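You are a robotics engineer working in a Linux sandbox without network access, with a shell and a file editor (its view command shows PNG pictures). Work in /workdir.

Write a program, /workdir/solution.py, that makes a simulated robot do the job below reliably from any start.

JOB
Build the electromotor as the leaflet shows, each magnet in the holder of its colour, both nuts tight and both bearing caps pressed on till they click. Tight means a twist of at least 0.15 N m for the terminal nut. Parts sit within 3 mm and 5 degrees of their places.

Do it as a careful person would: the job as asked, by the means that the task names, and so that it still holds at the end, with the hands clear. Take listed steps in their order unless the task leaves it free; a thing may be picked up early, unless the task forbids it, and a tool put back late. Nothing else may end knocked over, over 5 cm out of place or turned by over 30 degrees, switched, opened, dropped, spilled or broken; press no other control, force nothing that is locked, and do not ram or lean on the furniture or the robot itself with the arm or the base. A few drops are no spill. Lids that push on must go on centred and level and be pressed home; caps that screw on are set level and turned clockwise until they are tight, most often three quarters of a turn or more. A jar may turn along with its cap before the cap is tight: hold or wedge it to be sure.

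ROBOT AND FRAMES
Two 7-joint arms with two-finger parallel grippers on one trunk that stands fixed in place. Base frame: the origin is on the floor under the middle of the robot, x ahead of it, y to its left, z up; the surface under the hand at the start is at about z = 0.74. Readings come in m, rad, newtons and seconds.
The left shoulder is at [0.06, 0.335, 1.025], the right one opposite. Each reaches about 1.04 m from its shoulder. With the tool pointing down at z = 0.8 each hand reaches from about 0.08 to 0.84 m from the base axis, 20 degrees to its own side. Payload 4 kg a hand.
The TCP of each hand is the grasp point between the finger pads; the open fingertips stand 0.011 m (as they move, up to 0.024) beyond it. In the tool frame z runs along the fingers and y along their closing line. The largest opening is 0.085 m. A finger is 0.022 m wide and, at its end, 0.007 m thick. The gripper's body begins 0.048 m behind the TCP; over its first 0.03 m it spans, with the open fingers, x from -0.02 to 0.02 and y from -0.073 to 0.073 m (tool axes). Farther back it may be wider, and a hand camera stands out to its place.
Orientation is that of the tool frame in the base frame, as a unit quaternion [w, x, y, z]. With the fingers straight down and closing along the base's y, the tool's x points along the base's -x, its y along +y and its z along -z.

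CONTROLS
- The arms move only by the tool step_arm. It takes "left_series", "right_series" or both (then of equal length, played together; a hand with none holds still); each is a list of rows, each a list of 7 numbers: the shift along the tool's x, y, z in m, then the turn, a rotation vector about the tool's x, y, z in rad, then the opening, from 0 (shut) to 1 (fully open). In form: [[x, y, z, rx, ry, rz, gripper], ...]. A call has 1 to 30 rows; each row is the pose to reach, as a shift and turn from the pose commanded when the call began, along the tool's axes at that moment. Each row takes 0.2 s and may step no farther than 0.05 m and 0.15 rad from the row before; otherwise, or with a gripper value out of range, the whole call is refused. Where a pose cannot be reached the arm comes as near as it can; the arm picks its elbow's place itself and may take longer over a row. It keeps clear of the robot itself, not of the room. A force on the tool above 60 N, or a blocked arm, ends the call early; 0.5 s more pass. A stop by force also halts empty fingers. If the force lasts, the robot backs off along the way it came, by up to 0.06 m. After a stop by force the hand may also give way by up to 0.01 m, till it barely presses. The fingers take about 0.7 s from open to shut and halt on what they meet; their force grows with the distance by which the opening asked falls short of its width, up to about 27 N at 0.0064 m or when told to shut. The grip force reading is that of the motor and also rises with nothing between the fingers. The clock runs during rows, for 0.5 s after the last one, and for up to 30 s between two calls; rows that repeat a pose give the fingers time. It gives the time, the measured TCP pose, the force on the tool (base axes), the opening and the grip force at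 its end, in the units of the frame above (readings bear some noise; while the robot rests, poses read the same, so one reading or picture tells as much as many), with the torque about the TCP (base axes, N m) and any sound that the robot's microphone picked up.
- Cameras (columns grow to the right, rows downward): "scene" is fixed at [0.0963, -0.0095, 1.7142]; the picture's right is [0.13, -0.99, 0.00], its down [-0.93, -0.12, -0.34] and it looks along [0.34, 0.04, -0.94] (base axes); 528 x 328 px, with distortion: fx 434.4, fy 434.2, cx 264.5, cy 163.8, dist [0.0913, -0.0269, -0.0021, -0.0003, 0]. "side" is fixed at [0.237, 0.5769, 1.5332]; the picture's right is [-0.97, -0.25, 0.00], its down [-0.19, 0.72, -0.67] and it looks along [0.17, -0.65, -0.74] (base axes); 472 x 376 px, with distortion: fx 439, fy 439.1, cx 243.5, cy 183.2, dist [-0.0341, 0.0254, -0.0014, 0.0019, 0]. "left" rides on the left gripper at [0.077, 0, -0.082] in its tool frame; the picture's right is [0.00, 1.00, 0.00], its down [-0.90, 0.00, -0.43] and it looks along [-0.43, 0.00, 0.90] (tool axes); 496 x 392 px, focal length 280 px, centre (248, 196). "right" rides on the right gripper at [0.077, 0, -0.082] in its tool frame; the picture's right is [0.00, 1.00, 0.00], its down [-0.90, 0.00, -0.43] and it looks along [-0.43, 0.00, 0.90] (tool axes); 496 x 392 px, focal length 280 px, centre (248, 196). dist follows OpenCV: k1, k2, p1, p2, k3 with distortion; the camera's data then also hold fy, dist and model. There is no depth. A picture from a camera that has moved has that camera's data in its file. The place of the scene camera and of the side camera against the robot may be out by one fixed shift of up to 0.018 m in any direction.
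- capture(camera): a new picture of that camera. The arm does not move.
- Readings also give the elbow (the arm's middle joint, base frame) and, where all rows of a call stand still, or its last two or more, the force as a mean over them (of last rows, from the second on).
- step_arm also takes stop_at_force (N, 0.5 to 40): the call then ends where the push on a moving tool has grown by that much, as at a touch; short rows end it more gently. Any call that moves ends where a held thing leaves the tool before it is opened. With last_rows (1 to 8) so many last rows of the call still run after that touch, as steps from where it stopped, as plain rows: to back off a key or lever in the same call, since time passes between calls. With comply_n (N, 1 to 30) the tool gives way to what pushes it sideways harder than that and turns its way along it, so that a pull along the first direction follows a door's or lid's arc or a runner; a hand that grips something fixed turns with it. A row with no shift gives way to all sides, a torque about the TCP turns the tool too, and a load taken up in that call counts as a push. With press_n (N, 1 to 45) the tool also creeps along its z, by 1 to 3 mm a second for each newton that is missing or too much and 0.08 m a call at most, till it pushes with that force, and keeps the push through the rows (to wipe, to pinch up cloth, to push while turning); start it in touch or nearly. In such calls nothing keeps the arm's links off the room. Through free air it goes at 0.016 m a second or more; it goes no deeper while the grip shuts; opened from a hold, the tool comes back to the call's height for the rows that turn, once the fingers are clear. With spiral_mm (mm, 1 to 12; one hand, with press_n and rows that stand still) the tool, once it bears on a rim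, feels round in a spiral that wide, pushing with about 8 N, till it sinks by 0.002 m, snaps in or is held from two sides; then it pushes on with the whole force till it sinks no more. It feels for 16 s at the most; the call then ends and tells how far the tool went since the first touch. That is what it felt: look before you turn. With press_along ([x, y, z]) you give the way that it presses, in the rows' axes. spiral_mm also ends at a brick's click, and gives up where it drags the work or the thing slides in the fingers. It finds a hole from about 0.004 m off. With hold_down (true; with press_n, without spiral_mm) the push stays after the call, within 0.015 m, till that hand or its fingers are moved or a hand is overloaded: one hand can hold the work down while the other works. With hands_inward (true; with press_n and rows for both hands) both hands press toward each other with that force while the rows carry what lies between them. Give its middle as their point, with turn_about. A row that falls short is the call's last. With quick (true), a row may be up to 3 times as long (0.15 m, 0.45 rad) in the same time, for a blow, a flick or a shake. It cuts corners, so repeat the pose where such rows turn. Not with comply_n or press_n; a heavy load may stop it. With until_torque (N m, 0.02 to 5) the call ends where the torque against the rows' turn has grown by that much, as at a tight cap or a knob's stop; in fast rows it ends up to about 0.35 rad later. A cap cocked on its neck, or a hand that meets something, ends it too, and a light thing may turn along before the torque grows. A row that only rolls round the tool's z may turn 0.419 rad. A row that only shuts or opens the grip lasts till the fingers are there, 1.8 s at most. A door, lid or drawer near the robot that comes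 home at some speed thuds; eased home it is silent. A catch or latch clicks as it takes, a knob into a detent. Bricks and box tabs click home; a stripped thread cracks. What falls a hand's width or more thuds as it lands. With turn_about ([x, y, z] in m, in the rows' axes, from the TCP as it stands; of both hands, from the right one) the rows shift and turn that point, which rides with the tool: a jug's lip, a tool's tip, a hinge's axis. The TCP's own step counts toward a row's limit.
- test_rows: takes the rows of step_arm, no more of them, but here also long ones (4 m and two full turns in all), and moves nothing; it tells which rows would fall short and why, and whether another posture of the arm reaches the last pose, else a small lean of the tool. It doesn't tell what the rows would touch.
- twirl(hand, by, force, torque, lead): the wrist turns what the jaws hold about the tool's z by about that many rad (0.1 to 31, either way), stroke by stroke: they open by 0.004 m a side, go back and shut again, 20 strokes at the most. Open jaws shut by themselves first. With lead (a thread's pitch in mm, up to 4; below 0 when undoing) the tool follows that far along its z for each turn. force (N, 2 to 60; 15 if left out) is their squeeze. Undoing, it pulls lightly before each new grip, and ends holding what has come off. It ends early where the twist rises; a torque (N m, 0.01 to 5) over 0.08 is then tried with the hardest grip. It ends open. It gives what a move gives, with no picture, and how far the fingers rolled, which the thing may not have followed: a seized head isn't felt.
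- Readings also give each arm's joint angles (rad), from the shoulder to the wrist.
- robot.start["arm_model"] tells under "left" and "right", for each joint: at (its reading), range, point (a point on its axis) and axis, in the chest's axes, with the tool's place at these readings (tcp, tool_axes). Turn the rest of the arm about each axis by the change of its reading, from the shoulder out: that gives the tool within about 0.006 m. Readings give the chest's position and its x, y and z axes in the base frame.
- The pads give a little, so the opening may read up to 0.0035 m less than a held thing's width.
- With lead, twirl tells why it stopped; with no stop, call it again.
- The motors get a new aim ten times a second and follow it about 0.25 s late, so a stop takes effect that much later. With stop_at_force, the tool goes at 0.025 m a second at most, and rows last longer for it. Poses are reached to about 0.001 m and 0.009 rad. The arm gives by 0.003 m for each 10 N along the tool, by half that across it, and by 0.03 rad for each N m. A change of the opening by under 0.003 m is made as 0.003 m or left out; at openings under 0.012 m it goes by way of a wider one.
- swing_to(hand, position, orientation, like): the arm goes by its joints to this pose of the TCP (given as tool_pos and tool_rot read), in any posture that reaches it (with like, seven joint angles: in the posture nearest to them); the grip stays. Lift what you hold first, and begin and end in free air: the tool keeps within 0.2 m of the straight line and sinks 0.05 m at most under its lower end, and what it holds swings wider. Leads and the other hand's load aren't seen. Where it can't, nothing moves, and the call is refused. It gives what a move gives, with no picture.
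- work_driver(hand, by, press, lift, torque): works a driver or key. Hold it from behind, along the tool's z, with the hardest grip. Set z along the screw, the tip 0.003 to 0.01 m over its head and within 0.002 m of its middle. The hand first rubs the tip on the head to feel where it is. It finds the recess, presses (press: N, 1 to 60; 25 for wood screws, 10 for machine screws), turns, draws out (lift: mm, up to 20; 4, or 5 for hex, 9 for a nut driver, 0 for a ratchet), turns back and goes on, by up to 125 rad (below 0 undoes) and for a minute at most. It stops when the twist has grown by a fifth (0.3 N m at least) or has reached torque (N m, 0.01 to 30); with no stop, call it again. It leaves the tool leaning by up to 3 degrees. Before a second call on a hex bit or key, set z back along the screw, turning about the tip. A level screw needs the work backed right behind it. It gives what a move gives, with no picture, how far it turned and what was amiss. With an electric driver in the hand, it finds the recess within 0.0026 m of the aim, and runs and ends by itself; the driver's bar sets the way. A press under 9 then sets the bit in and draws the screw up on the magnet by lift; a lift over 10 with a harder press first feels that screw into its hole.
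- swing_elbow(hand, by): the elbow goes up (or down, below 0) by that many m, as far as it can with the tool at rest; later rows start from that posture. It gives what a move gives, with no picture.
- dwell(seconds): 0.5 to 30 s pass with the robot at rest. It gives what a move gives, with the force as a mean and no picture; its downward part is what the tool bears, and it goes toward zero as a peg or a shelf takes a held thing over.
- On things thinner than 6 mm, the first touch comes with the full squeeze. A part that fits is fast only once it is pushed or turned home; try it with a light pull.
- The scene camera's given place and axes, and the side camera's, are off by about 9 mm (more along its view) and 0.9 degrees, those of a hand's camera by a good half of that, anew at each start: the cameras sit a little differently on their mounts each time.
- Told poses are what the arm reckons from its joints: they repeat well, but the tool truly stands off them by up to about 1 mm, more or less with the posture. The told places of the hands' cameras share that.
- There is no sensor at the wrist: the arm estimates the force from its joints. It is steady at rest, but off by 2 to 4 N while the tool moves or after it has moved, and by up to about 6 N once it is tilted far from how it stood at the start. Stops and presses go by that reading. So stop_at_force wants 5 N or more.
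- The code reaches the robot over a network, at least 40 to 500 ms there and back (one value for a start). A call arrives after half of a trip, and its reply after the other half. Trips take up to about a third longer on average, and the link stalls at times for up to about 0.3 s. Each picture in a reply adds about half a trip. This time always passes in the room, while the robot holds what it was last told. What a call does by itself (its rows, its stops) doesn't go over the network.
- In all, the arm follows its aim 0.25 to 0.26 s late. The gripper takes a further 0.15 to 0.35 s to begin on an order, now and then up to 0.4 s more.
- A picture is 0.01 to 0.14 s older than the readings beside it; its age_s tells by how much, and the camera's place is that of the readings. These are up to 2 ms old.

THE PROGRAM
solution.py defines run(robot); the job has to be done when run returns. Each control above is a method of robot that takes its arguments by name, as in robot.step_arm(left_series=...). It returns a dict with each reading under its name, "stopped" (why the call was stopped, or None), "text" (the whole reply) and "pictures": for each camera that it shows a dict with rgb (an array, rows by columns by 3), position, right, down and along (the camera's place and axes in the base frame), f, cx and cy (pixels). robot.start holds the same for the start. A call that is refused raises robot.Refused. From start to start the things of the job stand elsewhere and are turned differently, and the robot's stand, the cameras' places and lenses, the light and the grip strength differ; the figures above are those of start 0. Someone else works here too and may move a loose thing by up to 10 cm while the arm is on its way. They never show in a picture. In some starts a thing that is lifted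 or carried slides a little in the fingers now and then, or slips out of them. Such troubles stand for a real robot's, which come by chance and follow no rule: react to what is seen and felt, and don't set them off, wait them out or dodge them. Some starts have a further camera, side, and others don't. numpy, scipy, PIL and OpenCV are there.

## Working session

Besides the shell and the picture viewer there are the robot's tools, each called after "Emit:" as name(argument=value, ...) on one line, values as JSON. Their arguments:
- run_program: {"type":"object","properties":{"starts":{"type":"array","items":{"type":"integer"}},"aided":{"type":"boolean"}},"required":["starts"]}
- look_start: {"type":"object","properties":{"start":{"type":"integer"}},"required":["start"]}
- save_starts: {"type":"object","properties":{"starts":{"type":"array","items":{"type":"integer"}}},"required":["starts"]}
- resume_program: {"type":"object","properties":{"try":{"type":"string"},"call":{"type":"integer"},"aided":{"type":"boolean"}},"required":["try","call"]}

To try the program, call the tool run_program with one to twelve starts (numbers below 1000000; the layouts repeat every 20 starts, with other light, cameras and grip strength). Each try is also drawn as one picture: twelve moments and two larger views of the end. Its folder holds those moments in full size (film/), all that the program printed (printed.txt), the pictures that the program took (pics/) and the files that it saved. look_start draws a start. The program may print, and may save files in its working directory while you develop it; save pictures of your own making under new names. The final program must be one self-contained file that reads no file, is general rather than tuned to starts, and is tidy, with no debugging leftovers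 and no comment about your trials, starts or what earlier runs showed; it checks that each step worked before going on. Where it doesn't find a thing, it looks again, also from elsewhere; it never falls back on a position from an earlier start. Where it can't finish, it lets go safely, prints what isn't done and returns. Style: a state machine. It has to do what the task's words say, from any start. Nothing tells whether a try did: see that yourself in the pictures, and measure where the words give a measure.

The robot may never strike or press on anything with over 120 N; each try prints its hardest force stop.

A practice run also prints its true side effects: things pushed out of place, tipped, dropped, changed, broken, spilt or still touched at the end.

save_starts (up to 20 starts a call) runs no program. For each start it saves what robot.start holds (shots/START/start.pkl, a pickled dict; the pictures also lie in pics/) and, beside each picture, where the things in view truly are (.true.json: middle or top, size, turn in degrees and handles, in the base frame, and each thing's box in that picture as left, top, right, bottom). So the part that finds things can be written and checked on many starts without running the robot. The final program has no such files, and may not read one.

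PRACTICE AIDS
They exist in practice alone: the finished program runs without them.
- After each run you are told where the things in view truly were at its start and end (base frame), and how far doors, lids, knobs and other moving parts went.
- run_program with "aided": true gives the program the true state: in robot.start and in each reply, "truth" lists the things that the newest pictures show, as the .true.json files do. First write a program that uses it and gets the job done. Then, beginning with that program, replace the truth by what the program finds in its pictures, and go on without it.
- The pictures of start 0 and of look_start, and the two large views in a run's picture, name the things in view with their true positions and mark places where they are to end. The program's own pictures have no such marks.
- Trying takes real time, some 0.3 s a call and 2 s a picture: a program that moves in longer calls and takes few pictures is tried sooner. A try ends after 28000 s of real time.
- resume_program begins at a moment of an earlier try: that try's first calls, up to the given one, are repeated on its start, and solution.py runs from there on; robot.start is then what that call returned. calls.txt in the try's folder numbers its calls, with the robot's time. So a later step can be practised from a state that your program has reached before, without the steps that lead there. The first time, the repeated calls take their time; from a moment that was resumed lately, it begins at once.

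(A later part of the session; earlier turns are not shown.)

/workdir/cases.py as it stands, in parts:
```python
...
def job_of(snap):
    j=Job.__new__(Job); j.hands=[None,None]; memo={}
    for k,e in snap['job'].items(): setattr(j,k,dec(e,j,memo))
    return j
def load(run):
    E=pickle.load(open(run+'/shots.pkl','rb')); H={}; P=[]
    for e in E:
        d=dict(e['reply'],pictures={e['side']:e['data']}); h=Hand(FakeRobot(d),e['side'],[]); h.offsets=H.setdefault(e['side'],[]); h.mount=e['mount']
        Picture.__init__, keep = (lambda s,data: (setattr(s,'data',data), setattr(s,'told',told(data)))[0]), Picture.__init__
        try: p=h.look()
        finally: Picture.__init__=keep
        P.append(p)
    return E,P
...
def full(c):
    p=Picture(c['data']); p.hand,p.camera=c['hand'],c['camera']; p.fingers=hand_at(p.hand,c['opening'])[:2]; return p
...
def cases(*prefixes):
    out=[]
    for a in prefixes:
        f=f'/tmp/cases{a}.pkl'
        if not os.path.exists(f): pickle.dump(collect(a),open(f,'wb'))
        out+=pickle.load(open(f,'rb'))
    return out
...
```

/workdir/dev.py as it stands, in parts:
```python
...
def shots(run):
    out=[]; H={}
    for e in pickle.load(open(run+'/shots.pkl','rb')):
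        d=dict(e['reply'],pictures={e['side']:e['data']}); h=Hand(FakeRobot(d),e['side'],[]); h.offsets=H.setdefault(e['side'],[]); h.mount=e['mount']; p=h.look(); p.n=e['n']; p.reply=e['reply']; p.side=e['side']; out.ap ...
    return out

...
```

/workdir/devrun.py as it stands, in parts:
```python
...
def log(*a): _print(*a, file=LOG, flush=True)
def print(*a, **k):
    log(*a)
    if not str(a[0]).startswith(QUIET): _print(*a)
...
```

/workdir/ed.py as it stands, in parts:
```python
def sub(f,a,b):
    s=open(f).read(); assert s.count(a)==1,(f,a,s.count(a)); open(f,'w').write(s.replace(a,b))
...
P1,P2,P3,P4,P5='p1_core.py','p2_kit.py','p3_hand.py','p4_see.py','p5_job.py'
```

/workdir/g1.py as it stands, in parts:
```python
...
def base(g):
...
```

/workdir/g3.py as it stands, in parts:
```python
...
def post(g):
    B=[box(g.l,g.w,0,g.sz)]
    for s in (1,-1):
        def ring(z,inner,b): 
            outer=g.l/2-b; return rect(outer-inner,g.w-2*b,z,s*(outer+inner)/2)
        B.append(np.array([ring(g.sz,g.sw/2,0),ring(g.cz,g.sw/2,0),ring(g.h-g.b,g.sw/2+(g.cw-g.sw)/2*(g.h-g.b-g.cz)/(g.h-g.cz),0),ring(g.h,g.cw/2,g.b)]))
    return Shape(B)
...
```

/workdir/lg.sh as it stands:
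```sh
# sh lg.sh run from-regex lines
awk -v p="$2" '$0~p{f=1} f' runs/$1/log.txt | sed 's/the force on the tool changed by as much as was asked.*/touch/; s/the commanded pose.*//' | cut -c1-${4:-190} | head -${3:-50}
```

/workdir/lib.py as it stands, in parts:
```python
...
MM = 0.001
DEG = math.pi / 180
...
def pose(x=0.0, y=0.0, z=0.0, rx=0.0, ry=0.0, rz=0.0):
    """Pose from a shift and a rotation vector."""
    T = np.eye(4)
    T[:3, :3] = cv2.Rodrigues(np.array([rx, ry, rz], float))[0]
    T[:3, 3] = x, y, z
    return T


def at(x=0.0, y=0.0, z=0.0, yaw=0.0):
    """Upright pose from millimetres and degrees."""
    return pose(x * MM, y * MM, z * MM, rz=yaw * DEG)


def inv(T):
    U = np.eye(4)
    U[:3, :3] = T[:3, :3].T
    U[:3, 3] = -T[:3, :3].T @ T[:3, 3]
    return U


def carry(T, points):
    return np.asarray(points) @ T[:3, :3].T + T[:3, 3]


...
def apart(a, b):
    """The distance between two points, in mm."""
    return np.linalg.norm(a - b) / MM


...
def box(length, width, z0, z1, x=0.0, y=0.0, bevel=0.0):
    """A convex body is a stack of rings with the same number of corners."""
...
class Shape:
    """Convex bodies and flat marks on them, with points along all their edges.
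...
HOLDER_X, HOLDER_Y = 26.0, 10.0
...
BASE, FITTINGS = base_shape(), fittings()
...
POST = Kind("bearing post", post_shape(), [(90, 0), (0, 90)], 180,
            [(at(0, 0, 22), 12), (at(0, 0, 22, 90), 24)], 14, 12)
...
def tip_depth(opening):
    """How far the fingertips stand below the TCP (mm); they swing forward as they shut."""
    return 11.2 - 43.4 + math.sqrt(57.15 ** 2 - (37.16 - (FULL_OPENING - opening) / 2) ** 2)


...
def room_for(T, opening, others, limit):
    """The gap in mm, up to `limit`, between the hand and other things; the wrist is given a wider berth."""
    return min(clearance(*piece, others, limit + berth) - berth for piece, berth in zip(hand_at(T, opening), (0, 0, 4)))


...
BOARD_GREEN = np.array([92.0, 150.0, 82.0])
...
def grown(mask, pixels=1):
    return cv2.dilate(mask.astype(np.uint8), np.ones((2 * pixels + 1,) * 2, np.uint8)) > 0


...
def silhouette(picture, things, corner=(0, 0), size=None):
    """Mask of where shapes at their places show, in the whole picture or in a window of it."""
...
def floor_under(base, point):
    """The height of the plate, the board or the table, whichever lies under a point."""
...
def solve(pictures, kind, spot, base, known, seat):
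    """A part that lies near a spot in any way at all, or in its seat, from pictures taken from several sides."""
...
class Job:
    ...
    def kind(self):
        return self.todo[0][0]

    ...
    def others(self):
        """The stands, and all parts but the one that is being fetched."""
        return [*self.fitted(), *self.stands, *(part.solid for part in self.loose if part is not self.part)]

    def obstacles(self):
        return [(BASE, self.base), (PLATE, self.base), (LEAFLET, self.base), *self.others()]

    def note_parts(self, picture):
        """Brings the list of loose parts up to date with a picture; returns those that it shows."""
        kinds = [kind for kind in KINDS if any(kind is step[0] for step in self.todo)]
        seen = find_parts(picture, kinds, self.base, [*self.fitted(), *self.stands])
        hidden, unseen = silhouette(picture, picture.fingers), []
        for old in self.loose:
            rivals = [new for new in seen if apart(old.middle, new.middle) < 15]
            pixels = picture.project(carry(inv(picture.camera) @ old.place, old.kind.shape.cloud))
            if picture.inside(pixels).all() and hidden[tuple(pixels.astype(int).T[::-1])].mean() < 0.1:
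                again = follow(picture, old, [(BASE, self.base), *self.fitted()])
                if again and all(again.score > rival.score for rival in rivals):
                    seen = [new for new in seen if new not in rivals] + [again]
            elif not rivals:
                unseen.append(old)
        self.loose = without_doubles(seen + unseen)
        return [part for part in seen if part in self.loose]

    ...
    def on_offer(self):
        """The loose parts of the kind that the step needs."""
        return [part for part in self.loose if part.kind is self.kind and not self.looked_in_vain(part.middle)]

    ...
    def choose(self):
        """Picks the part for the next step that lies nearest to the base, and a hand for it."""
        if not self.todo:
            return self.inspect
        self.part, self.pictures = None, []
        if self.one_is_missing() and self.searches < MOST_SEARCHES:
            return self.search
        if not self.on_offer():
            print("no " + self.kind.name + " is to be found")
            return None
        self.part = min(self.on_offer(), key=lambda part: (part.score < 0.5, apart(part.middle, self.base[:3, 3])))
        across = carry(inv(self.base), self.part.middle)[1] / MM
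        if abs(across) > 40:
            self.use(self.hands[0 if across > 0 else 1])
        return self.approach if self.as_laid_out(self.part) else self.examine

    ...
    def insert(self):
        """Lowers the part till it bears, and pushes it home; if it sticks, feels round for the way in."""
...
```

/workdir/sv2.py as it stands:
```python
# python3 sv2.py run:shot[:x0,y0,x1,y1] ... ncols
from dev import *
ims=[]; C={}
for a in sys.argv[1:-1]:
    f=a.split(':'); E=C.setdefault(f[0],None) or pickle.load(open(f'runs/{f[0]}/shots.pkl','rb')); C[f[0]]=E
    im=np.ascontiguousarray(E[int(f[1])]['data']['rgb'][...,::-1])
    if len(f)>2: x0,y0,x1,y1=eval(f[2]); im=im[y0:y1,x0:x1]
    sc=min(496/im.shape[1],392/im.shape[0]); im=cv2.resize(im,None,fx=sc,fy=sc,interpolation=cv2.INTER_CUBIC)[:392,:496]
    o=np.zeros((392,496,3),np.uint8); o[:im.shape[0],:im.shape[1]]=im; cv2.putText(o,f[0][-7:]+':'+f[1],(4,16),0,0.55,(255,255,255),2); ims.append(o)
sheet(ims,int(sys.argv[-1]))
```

View /workdir/v/a.png

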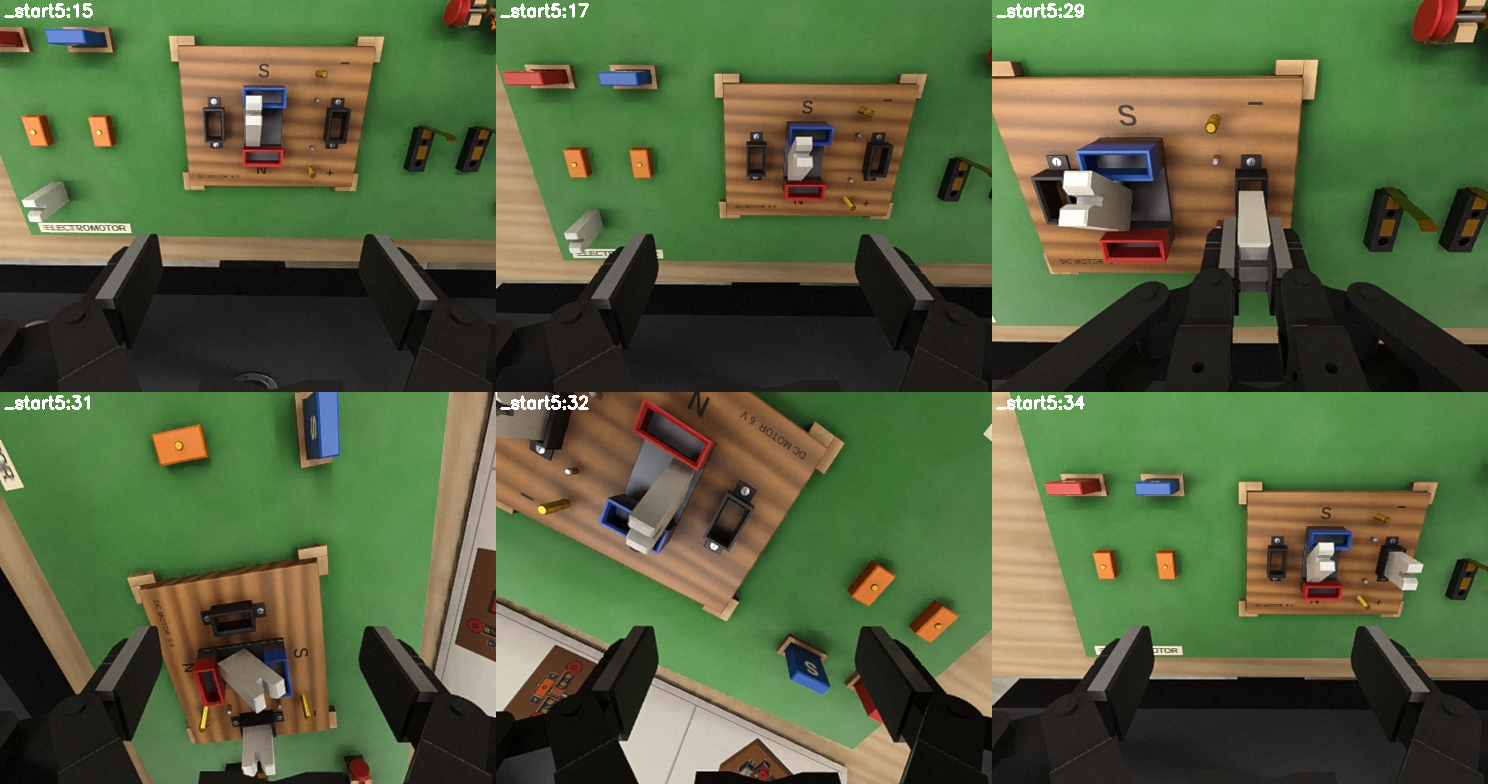

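```bash
cd /workdir && cat dev.py | head -40; cat t26.py; ls runs | tr '\n' ' '
```

```text
import pickle,sys
from lib import *
np.set_printoptions(precision=2,suppress=True,linewidth=160)
def q2R(q): return Rotation.from_quat([q[1],q[2],q[3],q[0]]).as_matrix()
def overlay(items,sc=5,pad=15,size=None,gamma=0.75):
    """items: list of Sight (same picture)"""
    pic=items[0].picture; P=np.vstack([s.pixels for s in items]+[np.zeros((0,2))])
    if len(P)==0: P=np.array([[248,196.]])
    lo=np.maximum(P.min(0)-pad,0).astype(int); hi=np.minimum(P.max(0)+pad,pic.size).astype(int)
    if size: sc=min(size[0]/(hi-lo)[0],size[1]/(hi-lo)[1])
    im=(255*(pic.rgb[lo[1]:hi[1],lo[0]:hi[0],::-1]/255.)**gamma).astype(np.uint8)
    im=cv2.resize(im,None,fx=sc,fy=sc,interpolation=cv2.INTER_CUBIC)
    for s in items:
        s.match(2)
        for p,n,o,w in zip(s.pixels,s.normals,s.offsets,s.weights):
            q=(p-lo+0.5)*sc-0.5
            cv2.circle(im,tuple(np.rint(q*16).astype(int)),22,(255,255,0) if w>0.25 and abs(o)<1 else (255,0,255),-1,cv2.LINE_AA,4)
    if size:
        out=np.zeros((size[1],size[0],3),np.uint8); im=im[:size[1],:size[0]]; out[:im.shape[0],:im.shape[1]]=im; im=out
    return im
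def sheet(ims,nc,name='v/a.png'):
    ims=list(ims)
    while len(ims)%nc: ims.append(ims[0]*0)
    cv2.imwrite(name,np.vstack([np.hstack(ims[i:i+nc]) for i in range(0,len(ims),nc)]))
from scipy.optimize import least_squares
def geomfit(build,G,keys,terms,nx,reaches=(3,2,1.5,1.5),xprior=0.05):
    """terms(x)-> list of (pic, seen, others); x extra params (mm / mrad)"""
    G=dict(G); X=np.zeros(nx)
    mk=lambda g: build(type('G',(),g))
    for reach in reaches:
        sh=mk(G); ss=[Sight(p,sh,S,o).match(reach) for p,S,o in terms(X*1e-3)]; C={}
        def res(x):
            k=tuple(x[:len(keys)])
            if k not in C: C[k]=mk({**G,**{n:G[n]+x[j] for j,n in enumerate(keys)}})
            out=[]
            for s,(p,S,o) in zip(ss,terms((X+x[len(keys):])*1e-3)):
                e=C[k].edges[sh.edge[s.index]]
                a=p.project(carry(S,e[:,0])); b=p.project(carry(S,e[:,1])); q=s.pixels+s.normals*s.offsets[:,None]
                d=(b-a)/np.linalg.norm(b-a,axis=1,keepdims=True); out.append(((q-a)[:,0]*d[:,1]-(q-a)[:,1]*d[:,0])*np.sqrt(s.weights))
            return np.r_[np.concatenate(out),x[:len(keys)]*0.3,(X+x[len(keys):])*xprior]
# clues in search pictures
from cases import *
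C=cases(*os.environ.get('RUNS','025 026').split()); done=set()
for n,c in enumerate(C):
    if not c['search'] or not c['t']: continue
    j=job_of(c['snap']); j.loose=[p for p in j.loose if p is not j.part]; j.part=None
    ts=np.array(c['t']['centre']); out=[]
    j.loose=[p for p in j.loose if apart(p.middle,ts)>15]
    for s in c['search'][:4]:
        p=full(s); cl=list(find_clues(p,j.kind,j.base,j.others()))
        out.append(' '.join(('*' if apart(q[:2],ts[:2])<45 else '%d,%d:'%tuple(carry(inv(j.base),q)[:2]/MM))+'%.1f'%w for w,q in cl))
    if any(':' in o for o in out) or not any('*' in o for o in out): print(n,j.kind.name[-6:],(carry(inv(j.base),ts)/MM).round().astype(int).tolist(),'|'.join(out))
002_start0 003_start0 004_start0 005_start0 006_start0 007_start0 008_start0 009_start0 010_start0 011_start0 012_start0 013_start0 014_start0 015_start0 015_start1 016_start0 016_start1 016_start2 016_start3 017_start4 017_start5 017_start6 017_start7 018_start4 019_start10 019_start11 019_start8 019_start9 020_start12 020_start13 020_start14 020_start15 020_start16 020_start17 020_start18 020_start19 021_start0 021_start1 021_start14 021_start19 021_start2 021_start20 021_start3 021_start5 021_start6 021_start7 022_start0 023_start0 023_start14 023_start3 023_start5 024_start0 024_start1 024_start20 024_start3 025_start0 025_start1 025_start2 025_start4 025_start5 025_start6 026_start1 026_start10 026_start11 026_start2 026_start5 026_start7 026_start8 026_start9 027_start10 027_start12 027_start13 027_start14 027_start15 027_start2 027_start5 027_start8 028_start21 028_start22 028_start27 028_start34 
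```

```bash
cd /workdir && cat cases.py && cat > t27.py <<'EOF'
# colours of iron vs post
from cases import *
import glob
IRON=Shape(screens=[box(34,33,18,18.3,0,HOLDER_Y)])
for run in sorted(glob.glob('runs/02[4-7]_*')):
    E=pickle.load(open(run+'/shots.pkl','rb'))
    iron=[];post=[]
    for s in E[:40]:
        if s['job']['job']['base'][1] is None: continue
        j=job_of(s['job'])
        if len(j.done)>1 or len(j.layout)==0 and s is not E[11] and s is not E[6] and E.index(s)<2: continue
        p=full(s)
        r,g,b=np.moveaxis(p.smooth+8,2,0); board=p.smooth[(g>1.2*r)&(g>1.2*b)]
        if len(board)<2000: continue
        r,g,b=np.moveaxis(p.smooth*BOARD_GREEN/np.median(board,0)+8,2,0); w=np.log(r/b)
        fin=silhouette(p,p.fingers)
        if not j.tries and j.held is None and not j.done:
            m=silhouette(p,[(IRON,j.base)])&~grown(silhouette(p,[(f,j.base) for f in FITTINGS[2:4]])|fin,2)
            m=~grown(~m,1)
            if m.sum()>30: iron.append(np.c_[g[m],w[m]])
            m=~grown(~silhouette(p,[q.solid for q in j.loose if q.kind is POST]),2)&~grown(fin,2)
            if m.sum()>30: post.append(np.c_[g[m],w[m]])
    if iron and post:
        I=np.vstack(iron);P=np.vstack(post)
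        f=lambda A:'g %s w %s'%(np.percentile(A[:,0],[5,50,95,99]).round().astype(int),np.percentile(A[:,1],[2,10,50,90,98]).round(2))
        print(run[5:],'iron',f(I),'| post',f(P))
EOF
python3 t27.py 2>&1 | tail -30
```

```text
# all examine cases of runs, with truth
from dev import *
import re,glob,os
exec(open('devrun.py').read().split('def dec(')[1].join(['def dec(','']).split('def snapshot')[0])
WORD={'red magnet':'red mag','blue magnet':'blue mag'}
def job_of(snap):
    j=Job.__new__(Job); j.hands=[None,None]; memo={}
    for k,e in snap['job'].items(): setattr(j,k,dec(e,j,memo))
    return j
def load(run):
    E=pickle.load(open(run+'/shots.pkl','rb')); H={}; P=[]
    for e in E:
        d=dict(e['reply'],pictures={e['side']:e['data']}); h=Hand(FakeRobot(d),e['side'],[]); h.offsets=H.setdefault(e['side'],[]); h.mount=e['mount']
        Picture.__init__, keep = (lambda s,data: (setattr(s,'data',data), setattr(s,'told',told(data)))[0]), Picture.__init__
        try: p=h.look()
        finally: Picture.__init__=keep
        P.append(p)
    return E,P
def told(data):
    T=np.eye(4); T[:3,:3]=Rotation.from_matrix(np.c_[data['right'],data['down'],data['along']]).as_matrix(); T[:3,3]=data['position']; return T
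def full(c):
    p=Picture(c['data']); p.hand,p.camera=c['hand'],c['camera']; p.fingers=hand_at(p.hand,c['opening'])[:2]; return p
def slim(e,p): return dict(data=e['data'],hand=p.hand,camera=p.camera,opening=e['reply'][e['side']+'_opening']/MM)
def collect(prefix):
    out=[]
    for run in sorted(glob.glob(f'runs/{prefix}*')):
        E,P=load(run); last=[]; srch=[]; state=''
        for l in open(run+'/log.txt'):
            m=re.match(r'(\w+) call',l)
            if m:
                state=m[1]
                if state=='search': srch=[]
            m=re.search(r'shot (\d+)\]',l)
            if m:
                last.append(int(m[1]))
                if state=='search': srch.append(int(m[1]))
            if 'solved' in l:
                ns=last[-3:]; snap=E[ns[-1]]['job']; j=job_of(snap); spot=j.part.middle
                ts=[t for n in srch+ns for t in E[n]['truth'] or [] if WORD.get(j.kind.name,j.kind.name) in t['name']]
                t=min(ts[::-1],key=lambda t:round(apart(np.array(t['centre']),spot)/5),default=None)
                out.append(dict(name=f'{run[5:8]}_{run.split("start")[1]}:{ns[0]}',pics=[slim(E[n],P[n]) for n in ns],search=[slim(E[n],P[n]) for n in srch],snap=snap,t=t,line=l.strip())); srch=[]
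    return out
def cases(*prefixes):
    out=[]
    for a in prefixes:
        f=f'/tmp/cases{a}.pkl'
        if not os.path.exists(f): pickle.dump(collect(a),open(f,'wb'))
        out+=pickle.load(open(f,'rb'))
    return out
def crop(p,c,mm,size):
    seen=carry(inv(p.camera),c); q=p.project(seen); r=p.f*mm*MM/np.linalg.norm(seen); s=size/(2*r)
    M=np.array([[s,0,size/2-s*q[0]],[0,s,size/2-s*q[1]]]); return cv2.warpAffine(np.ascontiguousarray(p.rgb[...,::-1]),M,(size,size),flags=cv2.INTER_CUBIC),M
if __name__=='__main__':
    for i,c in enumerate(cases(*sys.argv[1:])):
        j=job_of(c['snap']); t=c['t']
        print(i,c['name'],j.kind.name[-6:],(carry(inv(j.base),np.array(t['centre']))/MM).round().astype(int).tolist() if t else None,t and t.get('tilt'),c['line'].split('tilt')[1],end=' | ' if i%3<2 else '\n')
Traceback (most recent call last):
  File "/workdir/t27.py", line 12, in <module>
    p=full(s)
  File "/workdir/cases.py", line 22, in full
    p=Picture(c['data']); p.hand,p.camera=c['hand'],c['camera']; p.fingers=hand_at(p.hand,c['opening'])[:2]; return p
                                          ~^^^^^^^^
KeyError: 'hand'
```

```bash
cd /workdir && sed -i 's/E=pickle.load(open(run+.\/shots.pkl.,.rb.))/E,PP=load(run)/; s/for s in E\[:40\]:/for i,s in enumerate(E[:40]):/; s/if len(j.done)>1 or .*/if len(j.done)>1 or i<2: continue/; s/p=full(s)/p=full(slim(s,PP[i]))/' t27.py && python3 t27.py 2>&1 | tail -30
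```

```text
024_start0 iron g [ 77 122 175 190] w [-0.02 -0.01  0.    0.02  0.06] | post g [101 176 245 251] w [0.04 0.07 0.14 0.16 0.16]
024_start1 iron g [ 77 118 168 182] w [-0.05 -0.04 -0.01  0.03  0.05] | post g [106 178 256 263] w [-0.05 -0.01  0.08  0.14  0.17]
024_start20 iron g [ 72 121 166 177] w [-0.05 -0.04 -0.01  0.02  0.04] | post g [108 175 252 258] w [-0.03  0.02  0.1   0.13  0.15]
024_start3 iron g [ 58 114 155 171] w [-0.06 -0.05 -0.03 -0.    0.03] | post g [108 185 264 278] w [0.04 0.05 0.11 0.19 0.21]
025_start0 iron g [ 77 122 176 190] w [-0.02 -0.01  0.    0.02  0.1 ] | post g [105 173 245 251] w [0.05 0.08 0.14 0.16 0.17]
025_start1 iron g [ 75 116 169 182] w [-0.06 -0.04 -0.01  0.03  0.06] | post g [105 176 253 261] w [-0.04 -0.    0.08  0.14  0.16]
025_start2 iron g [ 75 111 150 163] w [-0.08 -0.07 -0.04 -0.01  0.01] | post g [117 186 256 264] w [-0.06 -0.02  0.05  0.09  0.11]
025_start4 iron g [ 79 117 163 173] w [-0.04 -0.03 -0.01 -0.    0.01] | post g [123 184 237 245] w [-0.03  0.03  0.1   0.15  0.16]
025_start5 iron g [ 76 121 174 186] w [-0.05 -0.04 -0.01  0.02  0.04] | post g [ 93 173 286 295] w [0.03 0.05 0.11 0.15 0.17]
025_start6 iron g [ 77 120 171 184] w [-0.07 -0.06 -0.02  0.01  0.04] | post g [118 179 256 263] w [-0.1  -0.01  0.08  0.1   0.11]
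026_start1 iron g [ 75 115 168 182] w [-0.06 -0.04 -0.01  0.03  0.06] | post g [107 179 255 265] w [-0.05 -0.01  0.08  0.14  0.16]
026_start10 iron g [ 78 116 156 171] w [-0.07 -0.04 -0.01  0.    0.01] | post g [117 180 246 252] w [0.02 0.04 0.09 0.14 0.15]
026_start11 iron g [ 80 117 155 180] w [-0.04 -0.03 -0.01  0.01  0.03] | post g [112 176 245 253] w [-0.02  0.04  0.1   0.13  0.14]
026_start2 iron g [ 73 111 150 163] w [-0.08 -0.07 -0.04 -0.01  0.02] | post g [116 186 254 264] w [-0.06 -0.02  0.05  0.09  0.11]
026_start5 iron g [ 76 121 177 190] w [-0.05 -0.04 -0.01  0.02  0.04] | post g [ 96 173 289 298] w [0.03 0.05 0.11 0.15 0.17]
026_start7 iron g [ 73 117 168 178] w [-0.04 -0.02  0.    0.03  0.04] | post g [116 178 237 240] w [-0.03 -0.    0.09  0.12  0.13]
026_start8 iron g [ 66 110 150 165] w [-0.05 -0.05 -0.02  0.01  0.02] | post g [125 187 267 276] w [0.03 0.06 0.1  0.12 0.13]
026_start9 iron g [ 80 117 157 169] w [-0.03 -0.02 -0.01  0.01  0.01] | post g [125 192 236 239] w [0.02 0.04 0.1  0.15 0.16]
027_start10 iron g [ 79 116 155 170] w [-0.07 -0.04 -0.01 -0.    0.01] | post g [116 181 247 253] w [0.01 0.05 0.09 0.14 0.15]
027_start12 iron g [ 79 111 139 149] w [-0.05 -0.04 -0.02  0.01  0.07] | post g [113 188 239 246] w [-0.05  0.04  0.09  0.13  0.14]
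027_start13 iron g [ 80 116 158 170] w [-0.08 -0.04 -0.02  0.    0.01] | post g [121 180 254 259] w [0.   0.02 0.08 0.13 0.14]
027_start14 iron g [ 72 116 147 163] w [-0.03 -0.02 -0.    0.02  0.04] | post g [123 191 241 242] w [-0.02  0.01  0.07  0.12  0.13]
027_start15 iron g [ 81 117 154 170] w [-0.1  -0.07 -0.03  0.    0.03] | post g [109 176 248 254] w [-0.08 -0.03  0.07  0.12  0.14]
027_start2 iron g [ 73 111 150 163] w [-0.08 -0.07 -0.04 -0.01  0.02] | post g [117 186 253 263] w [-0.05 -0.01  0.05  0.09  0.11]
027_start5 iron g [ 74 119 169 187] w [-0.05 -0.04 -0.02  0.02  0.04] | post g [ 96 177 287 295] w [0.03 0.05 0.11 0.15 0.17]
027_start8 iron g [ 64 109 147 165] w [-0.05 -0.05 -0.02  0.01  0.02] | post g [122 188 268 284] w [0.02 0.05 0.1  0.12 0.13]
```

```bash
cd /workdir && sh lg.sh 027_start12 "DROP bearing cap" 400 170 | grep -v "in hand\|refine\|press\|seen" | head -40; python3 cases.py 027
```

```text
DROP bearing cap transit 0.85 [ -2. -24.  92.]
trouble: injected drop
recover call 371 t=851.9 bearing cap left [ -1.2 -24.1 137.8   1.8  -0.7  90.6] open 0.0 wrist 17
choose call 372 t=853.0 bearing cap left [ -1.2 -24.1 137.8   1.8  -0.7  90.6] open 0.0 wrist 17
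search call 372 t=853.0 bearing cap left [ -1.2 -24.1 137.8   1.8  -0.7  90.6] open 0.0 wrist 17
   [374 shot 93]
     truth [([-9, 235, 7], 0), ([21, -17, 30], 90)]
choose call 374 t=856.3 bearing cap left [ -0.6 -24.4 200.1   0.4   0.3 180. ] open 84.8 wrist -55
examine call 374 t=856.3 bearing cap left [ -0.6 -24.4 200.1   0.4   0.3 180. ] open 84.8 wrist -55
   [376 shot 94]
     truth [([-9, 235, 7], 0), ([21, -17, 30], 90)]
   [379 shot 95]
     truth [([-9, 235, 7], 0), ([21, -17, 30], 90)]
   [381 shot 96]
     truth [([-9, 235, 7], 0), ([21, -17, 30], 90)]
     solved [ 20. -18.  30.] from [ 21. -20.  31.] tilt 90 s0.62
trouble: the fingers can't get at the bearing cap
recover call 381 t=872.1 bearing cap left [ 19.5 -17.3 123.7   0.3  -0.2 144.4] open 84.8 wrist -28
choose call 382 t=884.1 bearing cap left [ 19.3 -17.2 123.5   0.1  -0.2 144.3] open 84.8 wrist -28
examine call 382 t=884.1 bearing cap left [ 19.3 -17.2 123.5   0.1  -0.2 144.3] open 84.8 wrist -28
   [384 shot 97]
     truth [([-9, 235, 7], 0), ([21, -17, 30], 90)]
   [387 shot 98]
     truth [([-9, 235, 7], 0), ([21, -17, 30], 90)]
   [389 shot 99]
     truth [([-9, 235, 7], 0), ([21, -17, 30], 90)]
     solved [ 18. -17.  31.] from [ 21. -20.  31.] tilt 90 s0.44
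choose call 389 t=900.5 bearing cap left [ 19.7 -16.8 123.2   0.1   0.1 144.8] open 84.8 wrist -28
search call 389 t=900.5 bearing cap left [ 19.7 -16.8 123.2   0.1   0.1 144.8] open 84.8 wrist -28
   [391 shot 100]
     truth [([-9, 235, 7], 0), ([21, -17, 30], 90)]
   [393 shot 101]
     truth [([-9, 235, 7], 0), ([21, -17, 30], 90)]
   [395 shot 102]
     truth [([-9, 235, 7], 0), ([21, -17, 30], 90)]
   [397 shot 103]
     truth [([-9, 235, 7], 0), ([21, -17, 30], 90)]
   [399 shot 104]
     truth [([-9, 235, 7], 0), ([21, -17, 30], 90)]
   [401 shot 105]
0 027_10:16 g post [-79, 235, 24] 0  0 s0.91 | 1 027_10:29 g post [-70, 190, 24] 0  0 s0.94 | 2 027_10:42 g post [-70, 189, 24] 0  0 s0.94
3 027_12:21 g post [-78, 118, 13] 90  90 s0.93 | 4 027_12:28 g post [-70, 220, 13] 90  90 s0.85 | 5 027_12:35 g post [-69, 192, 25] 0  0 s0.85
6 027_12:51 holder [-1, -131, 25] 0  0 s0.81 | 7 027_12:62 al nut [-44, -38, 41] 0  0 s0.94 | 8 027_12:72 al nut [-91, -264, 7] 0  0 s0.93
9 027_12:83 mature [89, -208, 23] 90  0 s0.74 | 10 027_12:94 ng cap [21, -17, 30] 90  90 s0.62 | 11 027_12:97 ng cap [21, -17, 30] 90  90 s0.44
12 027_12:109 ng cap [-9, 235, 7] 0  0 s0.94 | 13 027_12:116 ng cap [22, -17, 32] 90  90 s0.56 | 14 027_12:119 ng cap [22, -17, 32] 90  90 s0.44
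15 027_12:131 ng cap [22, -17, 32] 90  85 s0.19 | 16 027_12:143 ng cap [1, -58, 69] 0  98 s0.19 | 17 027_12:155 ng cap [22, -17, 32] 90  90 s0.65
18 027_12:167 ng cap [22, -17, 32] 90  92 s0.49 | 19 027_12:179 ng cap [22, -17, 32] 90  90 s0.52 | 20 027_12:191 ng cap [22, -17, 32] 90  109 s0.39
21 027_13:32 holder [13, -44, 49] 35  35 s0.81 | 22 027_13:39 holder [-70, -161, 25] 0  0 s0.77 | 23 027_13:55 al nut [-89, -267, 7] 0  0 s0.94
24 027_13:68 mature [8, -15, 71] 91  12 s0.41 | 25 027_13:76 mature [8, -15, 71] 91  0 s0.62 | 26 027_13:85 ng cap [-11, 234, 7] 0  83 s0.45
27 027_13:89 ng cap [64, 208, 7] 0  6 s0.91 | 28 027_13:99 ng cap [1, -58, 67] 0  118 s0.29 | 29 027_13:103 ng cap [-7, 212, 7] 0  0 s0.98
30 027_13:114 magnet [-44, 54, 22] 90  90 s0.85 | 31 027_13:121 magnet [-37, 190, 5] 90  90 s0.78 | 32 027_13:128 magnet [3, 202, 5] 90  90 s0.84
33 027_13:135 magnet [-38, 190, 20] 0  0 s0.87 | 34 027_13:146 magnet [89, 114, 6] 90  90 s0.74 | 35 027_13:153 magnet [-38, 190, 20] 0  0 s0.93
36 027_14:21 g post [-39, 76, 22] 90  90 s0.96 | 37 027_14:28 g post [-69, 248, 24] 0  0 s0.87 | 38 027_14:44 holder [-1, -123, 26] 0  0 s0.76
39 027_14:70 ng cap [-14, 177, 6] 0  0 s0.94 | 40 027_14:81 ng cap [-2, 125, 7] 0  0 s0.90 | 41 027_14:94 magnet [-27, 6, 56] 12  11 s0.53
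42 027_14:101 magnet [-5, 249, 20] 0  0 s0.83 | 43 027_14:112 magnet [98, 25, 6] 90  90 s0.73 | 44 027_14:119 magnet [-5, 251, 5] 90  90 s0.92
45 027_14:126 magnet [-38, 130, 20] 0  0 s0.83 | 46 027_15:31 holder [11, -109, 32] 25  26 s0.79 | 47 027_15:38 holder [12, -109, 32] 25  26 s0.75
48 027_15:45 holder [-70, -159, 26] 0  0 s0.77 | 49 027_15:57 al nut [-87, -266, 7] 0  0 s0.89 | 50 027_15:73 ng cap [-9, 175, 7] 0  0 s0.92
51 027_2:21 g post [87, 37, 14] 111  111 s0.85 | 52 027_2:28 g post [-71, 189, 6] 90  90 s0.93 | 53 027_2:35 g post [-71, 249, 24] 0  0 s0.92
54 027_2:51 holder [2, -114, 25] 0  0 s0.81 | 55 027_2:62 al nut [-24, -264, 7] 0  0 s0.91 | 56 027_2:93 magnet [71, 238, 21] 0  0 s0.70
57 027_2:104 magnet [69, 234, 12] 90  90 s0.77 | 58 027_2:111 magnet [-38, 189, 5] 90  90 s0.90 | 59 027_2:118 magnet [-2, 254, 20] 0  0 s0.78
60 027_2:124 magnet [37, 253, 15] 90  90 s0.83 | 61 027_2:131 magnet [-37, 188, 15] 90  90 s0.82 | 62 027_2:138 magnet [-3, 251, 20] 0  0 s0.85
63 027_5:24 g post [-79, 235, 24] 0  0 s0.93 | 64 027_5:31 g post [6, 19, 46] 35  141 s0.13 | 65 027_5:43 g post [6, 19, 46] 35  17 s0.20
66 027_5:55 g post [6, 19, 46] 35  77 s0.19 | 67 027_5:67 g post [0, -58, 40] 0  74 s0.07 | 68 027_5:79 g post [0, -58, 40] 0  90 s0.19
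69 027_5:100 g post [6, 19, 46] 35  47 s0.31 | 70 027_8:16 g post [-106, 33, 7] 90  90 s0.90 | 71 027_8:23 g post [-70, 190, 25] 0  0 s0.92
72 027_8:39 holder [-23, -152, 25] 0  0 s0.78 | 73 027_8:50 holder [24, -33, 52] 22  21 s0.90 | 74 027_8:57 holder [-38, -160, 25] 0  0 s0.77
75 027_8:89 ng cap [0, 55, 69] 0  0 s0.76 | 
```

```bash
cd /workdir && python3 sv2.py 027_start12:94 027_start12:95 027_start12:96 3
```

```text
(no output)
```

View /workdir/v/a.png

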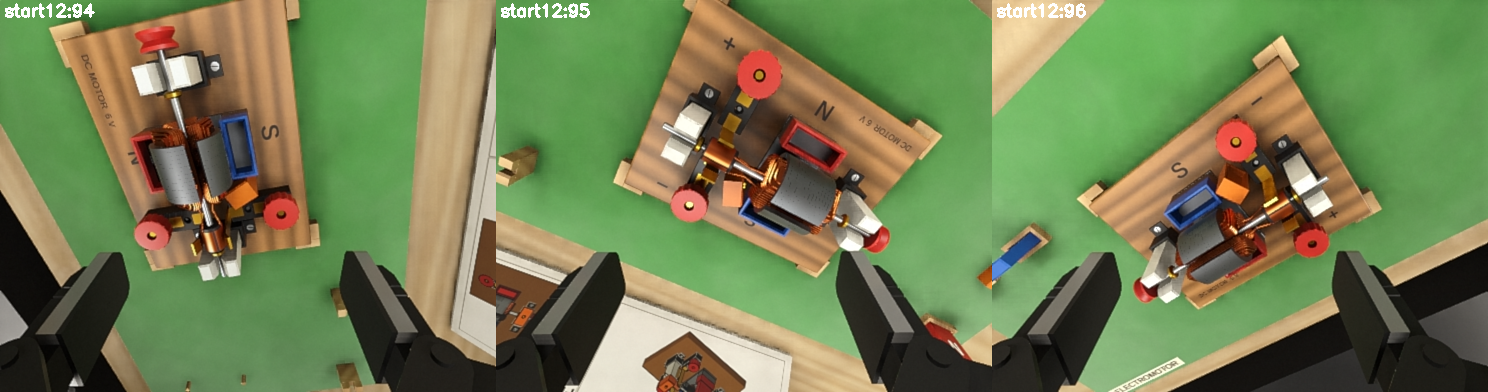

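```bash
cd /workdir && cat t23.py | head -30; cat > t28.py <<'EOF'
from cases import *
import lib,time
C=cases('027')
for n in map(int,sys.argv[1:]):
    c=C[n]; j=job_of(c['snap']); pics=[full(s) for s in c['pics']]
    j.loose=[p for p in j.loose if apart(p.middle,j.part.middle)>15]
    part=solve(pics,j.kind,j.part.middle,j.base,j.others(),j.base@j.todo[0][1])
    print(n,(carry(inv(j.base),part.middle)/MM).round(),round(part.score,2),(inv(j.base)@part.place)[:3,:3].round(2).tolist())
    obs=j.obstacles(); kind=j.kind; out=[]
    cloud=carry(part.place,kind.shape.cloud); top=cloud[:,2].max()
    t=time.time()
    for yaw in range(0,180,10):
      for lean in (0,-20,20,-40,40):
        for aside in (-8,-4,0,4,8):
          for bite in (3,5,8):
            F=pose(*part.middle[:2],top)@at(yaw=yaw)@pose(ry=lean*DEG)@at(aside,0,0)
            x,y,z=carry(inv(F),cloud).T/MM
            z0=z[abs(x)<9].max(initial=-99)-bite
            m=(abs(x)<11)&(z>z0)
            if m.sum()<3: continue
            w=np.ptp(y[m]); T=F@at(0,(y[m].max()+y[m].min())/2,z0+tip_depth(w))
            out.append((round(room_for(T,w+4,obs,3),1),yaw,lean,aside,bite,round(w,1)))
    print(time.time()-t)
    for b in (3,5,8): print(sorted([o for o in out if o[4]==b],reverse=True)[:5])
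EOF
python3 t28.py 10 17
```

```text
# solve on examine cases: python3 t23.py [-v] n...   (no n: all distinct true ones)
from cases import *
import time
C=cases(*os.environ.get('RUNS','025 026').split()); view='-v' in sys.argv; sel=[int(a) for a in sys.argv[1:] if a!='-v']; ims=[]; seen=set(); bad=0; tot=0
def setup(c):
    j=job_of(c['snap']); ctr=np.array(c['t']['centre']); j.loose=[p for p in j.loose if p is j.part or apart(p.middle,ctr)>15]
    return j,ctr,[full(p) for p in c['pics']]
if __name__=='__main__':
  for n in sel or range(len(C)):
    c=C[n]
    if not c['t']: continue
    j,ctr,P=setup(c); k=j.kind; spot=j.part.middle
    key=(c['name'].split(':')[0],tuple((ctr*200).round()))
    if not sel and (apart(spot,ctr)>60 or key in seen or any(apart(carry(T,s.middle),ctr)<5 for s,T in j.fitted())): continue
    seen.add(key); t=time.time()
    part=j.solve_case(P,spot) if hasattr(j,'solve_case') else solve(P,k,spot,j.base,j.others(),*([j.base@j.todo[0][1]] if solve.__code__.co_argcount>5 else []))
    tilt=tilt_of(part.place)/DEG if k is not ARMATURE else math.acos(part.place[2,1])/DEG
    err=apart(part.middle,ctr); wrong=err>3.5 or abs(tilt-c['t']['tilt'])>7 and not (k is ARMATURE and abs(180-tilt-c['t']['tilt'])<6)
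    tot+=1; bad+=wrong or part.score<0.45
    if sel or wrong or part.score<0.6: print(n,k.name[-8:],'s%.2f'%part.score,'err %.1f'%err,'tilt %.0f/%d'%(tilt,c['t']['tilt']),'%.1fs'%(time.time()-t),'BAD' if wrong else '',flush=True)
    if view:
      for p in P:
        im,M=crop(p,ctr,k.shape.radius*1e3*1.3+6,200); s=Sight(*sight_of(p,k.shape,part.place,[(BASE,j.base),*j.others()])).match(2)
        for q,o,w in zip(s.pixels,s.offsets,s.weights): cv2.circle(im,tuple(np.rint((M@np.r_[q,1])*16).astype(int)),12,(255,255,0) if w>0.25 and abs(o)<1 else (255,0,255),-1,cv2.LINE_AA,4)
        cv2.putText(im,f"{n}",(2,12),0,0.45,(255,255,255),1); ims.append(im)
  print(bad,'bad of',tot)
  if view: sheet(ims,6)
10 [ 20. -18.  30.] 0.62 [[0.0, -0.92, -0.39], [-0.0, -0.39, 0.92], [-1.0, -0.0, -0.0]]
8.945779085159302
[(np.float64(1.6), 140, -40, -4, 3, np.float64(10.4)), (np.float64(1.1), 150, -40, 0, 3, np.float64(8.3)), (np.float64(0.5), 150, -20, -8, 3, np.float64(17.5)), (np.float64(0.1), 140, -40, -8, 3, np.float64(10.4)), (np.float64(-0.1), 150, -40, -4, 3, np.float64(8.3))]
[(np.float64(-0.4), 140, -40, -8, 5, np.float64(17.5)), (np.float64(-0.8), 150, -40, 0, 5, np.float64(14.1)), (np.float64(-0.8), 140, -40, -4, 5, np.float64(17.5)), (np.float64(-1.2), 150, -40, -4, 5, np.float64(14.1)), (np.float64(-1.4), 150, -20, -8, 5, np.float64(20.1))]
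[(np.float64(-1.7), 140, -40, -4, 8, np.float64(20.0)), (np.float64(-1.7), 140, -40, -8, 8, np.float64(20.0)), (np.float64(-1.8), 130, -40, -8, 8, np.float64(19.4)), (np.float64(-2.6), 140, -20, -8, 8, np.float64(20.0)), (np.float64(-2.8), 160, -40, 0, 8, np.float64(19.6))]
17 [ 21. -17.  31.] 0.65 [[-0.0, 0.92, -0.39], [0.0, 0.39, 0.92], [1.0, 0.0, -0.0]]
9.122071743011475
[(np.float64(2.1), 150, -40, 0, 3, np.float64(8.8)), (np.float64(2.1), 140, -40, -4, 3, np.float64(10.1)), (np.float64(1.0), 150, -20, -8, 3, np.float64(17.5)), (np.float64(0.9), 170, 0, -8, 3, np.float64(18.7)), (np.float64(0.9), 160, -20, -4, 3, np.float64(15.5))]
[(np.float64(1.1), 140, -40, -8, 5, np.float64(17.3)), (np.float64(0.5), 150, -40, 0, 5, np.float64(14.1)), (np.float64(-0.1), 150, -20, -8, 5, np.float64(20.1)), (np.float64(-0.4), 150, -40, -4, 5, np.float64(14.1)), (np.float64(-0.4), 140, -40, -4, 5, np.float64(17.3))]
[(np.float64(-1.5), 140, -40, -8, 8, np.float64(20.1)), (np.float64(-1.6), 140, -40, -4, 8, np.float64(20.1)), (np.float64(-2.2), 150, -40, 0, 8, np.float64(20.1)), (np.float64(-2.4), 140, -20, -8, 8, np.float64(20.1)), (np.float64(-2.5), 160, -40, 0, 8, np.float64(19.5))]
```

```bash
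cd /workdir && sh lg.sh 027_start13 "DROP bearing cap" 400 220 | grep -v "in hand\|press" | head -32; python3 sv2.py 027_start13:84 027_start13:85 027_start13:86 027_start13:87 2
```

```text
DROP bearing cap lift 0.92 [-12. 235.  87.]
trouble: injected drop
recover call 379 t=918.4 bearing cap left [-11.8 234.1 131.5  -4.5   5.1  91.3] open 0.0 wrist 63
choose call 380 t=919.5 bearing cap left [-11.8 234.1 131.5  -4.5   5.1  91.3] open 0.0 wrist 63
examine call 380 t=919.5 bearing cap left [-11.8 234.1 131.5  -4.5   5.1  91.3] open 0.0 wrist 63
   [382 shot 99]
     truth [([-7, 212, 7], 0), ([1, -58, 67], 0)]
   [385 shot 100]
     truth [([-7, 212, 7], 0), ([1, -58, 67], 0)]
   [387 shot 101]
     truth [([-7, 212, 7], 0), ([1, -58, 67], 0)]
     seen magnet t0 [69, 166, 20] -0 s0.67
     solved [-5. 56. 10.] from [-1. 58. 15.] tilt 118 s0.29
choose call 387 t=934.6 bearing cap left [ -1.2  58.5 107.3   0.1  -0.1 145. ] open 84.8 wrist -8
search call 387 t=934.6 bearing cap left [ -1.2  58.5 107.3   0.1  -0.1 145. ] open 84.8 wrist -8
   [389 shot 102]
     truth [([-7, 212, 7], 0), ([1, -58, 67], 0)]
     seen ng cap t0 [-7, 212, 7] 14 s0.87; magnet t0 [69, 165, 20] -0 s0.69
choose call 389 t=940.4 bearing cap left [ -1.   58.4 200.3  -0.2   0.2 179.6] open 84.8 wrist -36
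examine call 389 t=940.4 bearing cap left [ -1.   58.4 200.3  -0.2   0.2 179.6] open 84.8 wrist -36
   [391 shot 103]
     truth [([-7, 212, 7], 0), ([1, -58, 67], 0)]
   [394 shot 104]
     truth [([-7, 212, 7], 0), ([1, -58, 67], 0)]
   [396 shot 105]
     truth [([-7, 212, 7], 0), ([1, -58, 67], 0)]
     seen ng cap t0 [-7, 212, 7] 14 s0.93; magnet t0 [68, 240, 20] 1 s0.72; magnet t0 [69, 166, 20] -1 s0.81
     solved [ -7. 212.   7.] from [ -7. 212.   7.] tilt 0 s0.98
grasp call 396 t=957.4 bearing cap left [ -7.4 211.8 100.    0.    0.3 161.6] open 84.8 wrist -7
   [399 shot 106]
     truth [([-7, 212, 7], 0), ([1, -58, 67], 0)]
     refine grasp part moved [-0.01 -0.05 -0.   -0.    0.    0.12] 0.95
```

View /workdir/v/a.png

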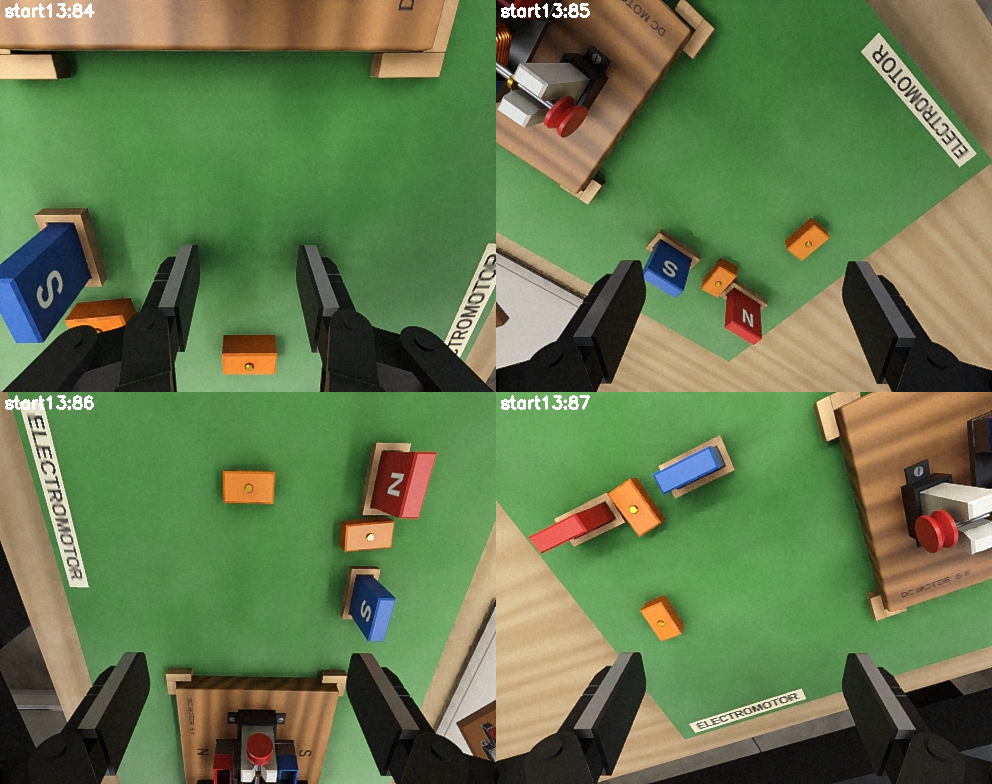

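```bash
cd /workdir && cat ed.py && cat > /tmp/e.py <<'EOF'
import sys; sys.path.insert(0,'/workdir')
from ed import *
# 1 rivals
sub(P5,"""            elif not rivals:
                unseen.append(old)""","""            elif not any(rival.kind is old.kind for rival in rivals):
                unseen.append(old)""")
# 2 on the base first
sub(P5,'''        """Picks the part for the next step that lies nearest to the base, and a hand for it."""''',
'''        """Picks a part for the next step, first of all one that has fallen on the base, and a hand for it."""''')
sub(P5,"""        self.part = min(self.on_offer(), key=lambda part: (part.score < 0.5, apart(part.middle, self.base[:3, 3])))
""","""        self.part = min(self.on_offer(), key=lambda part: (
            -floor_under(self.base, part.middle) > -self.base[2, 3] - 8 * MM, part.score < 0.5, apart(part.middle, self.base[:3, 3])))
""")
EOF
echo
```

```text
def sub(f,a,b):
    s=open(f).read(); assert s.count(a)==1,(f,a,s.count(a)); open(f,'w').write(s.replace(a,b))
def between(f,a,b,new):
    s=open(f).read(); i=s.index(a); j=s.index(b,i); open(f,'w').write(s[:i]+new+s[j:])
P1,P2,P3,P4,P5='p1_core.py','p2_kit.py','p3_hand.py','p4_see.py','p5_job.py'
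```

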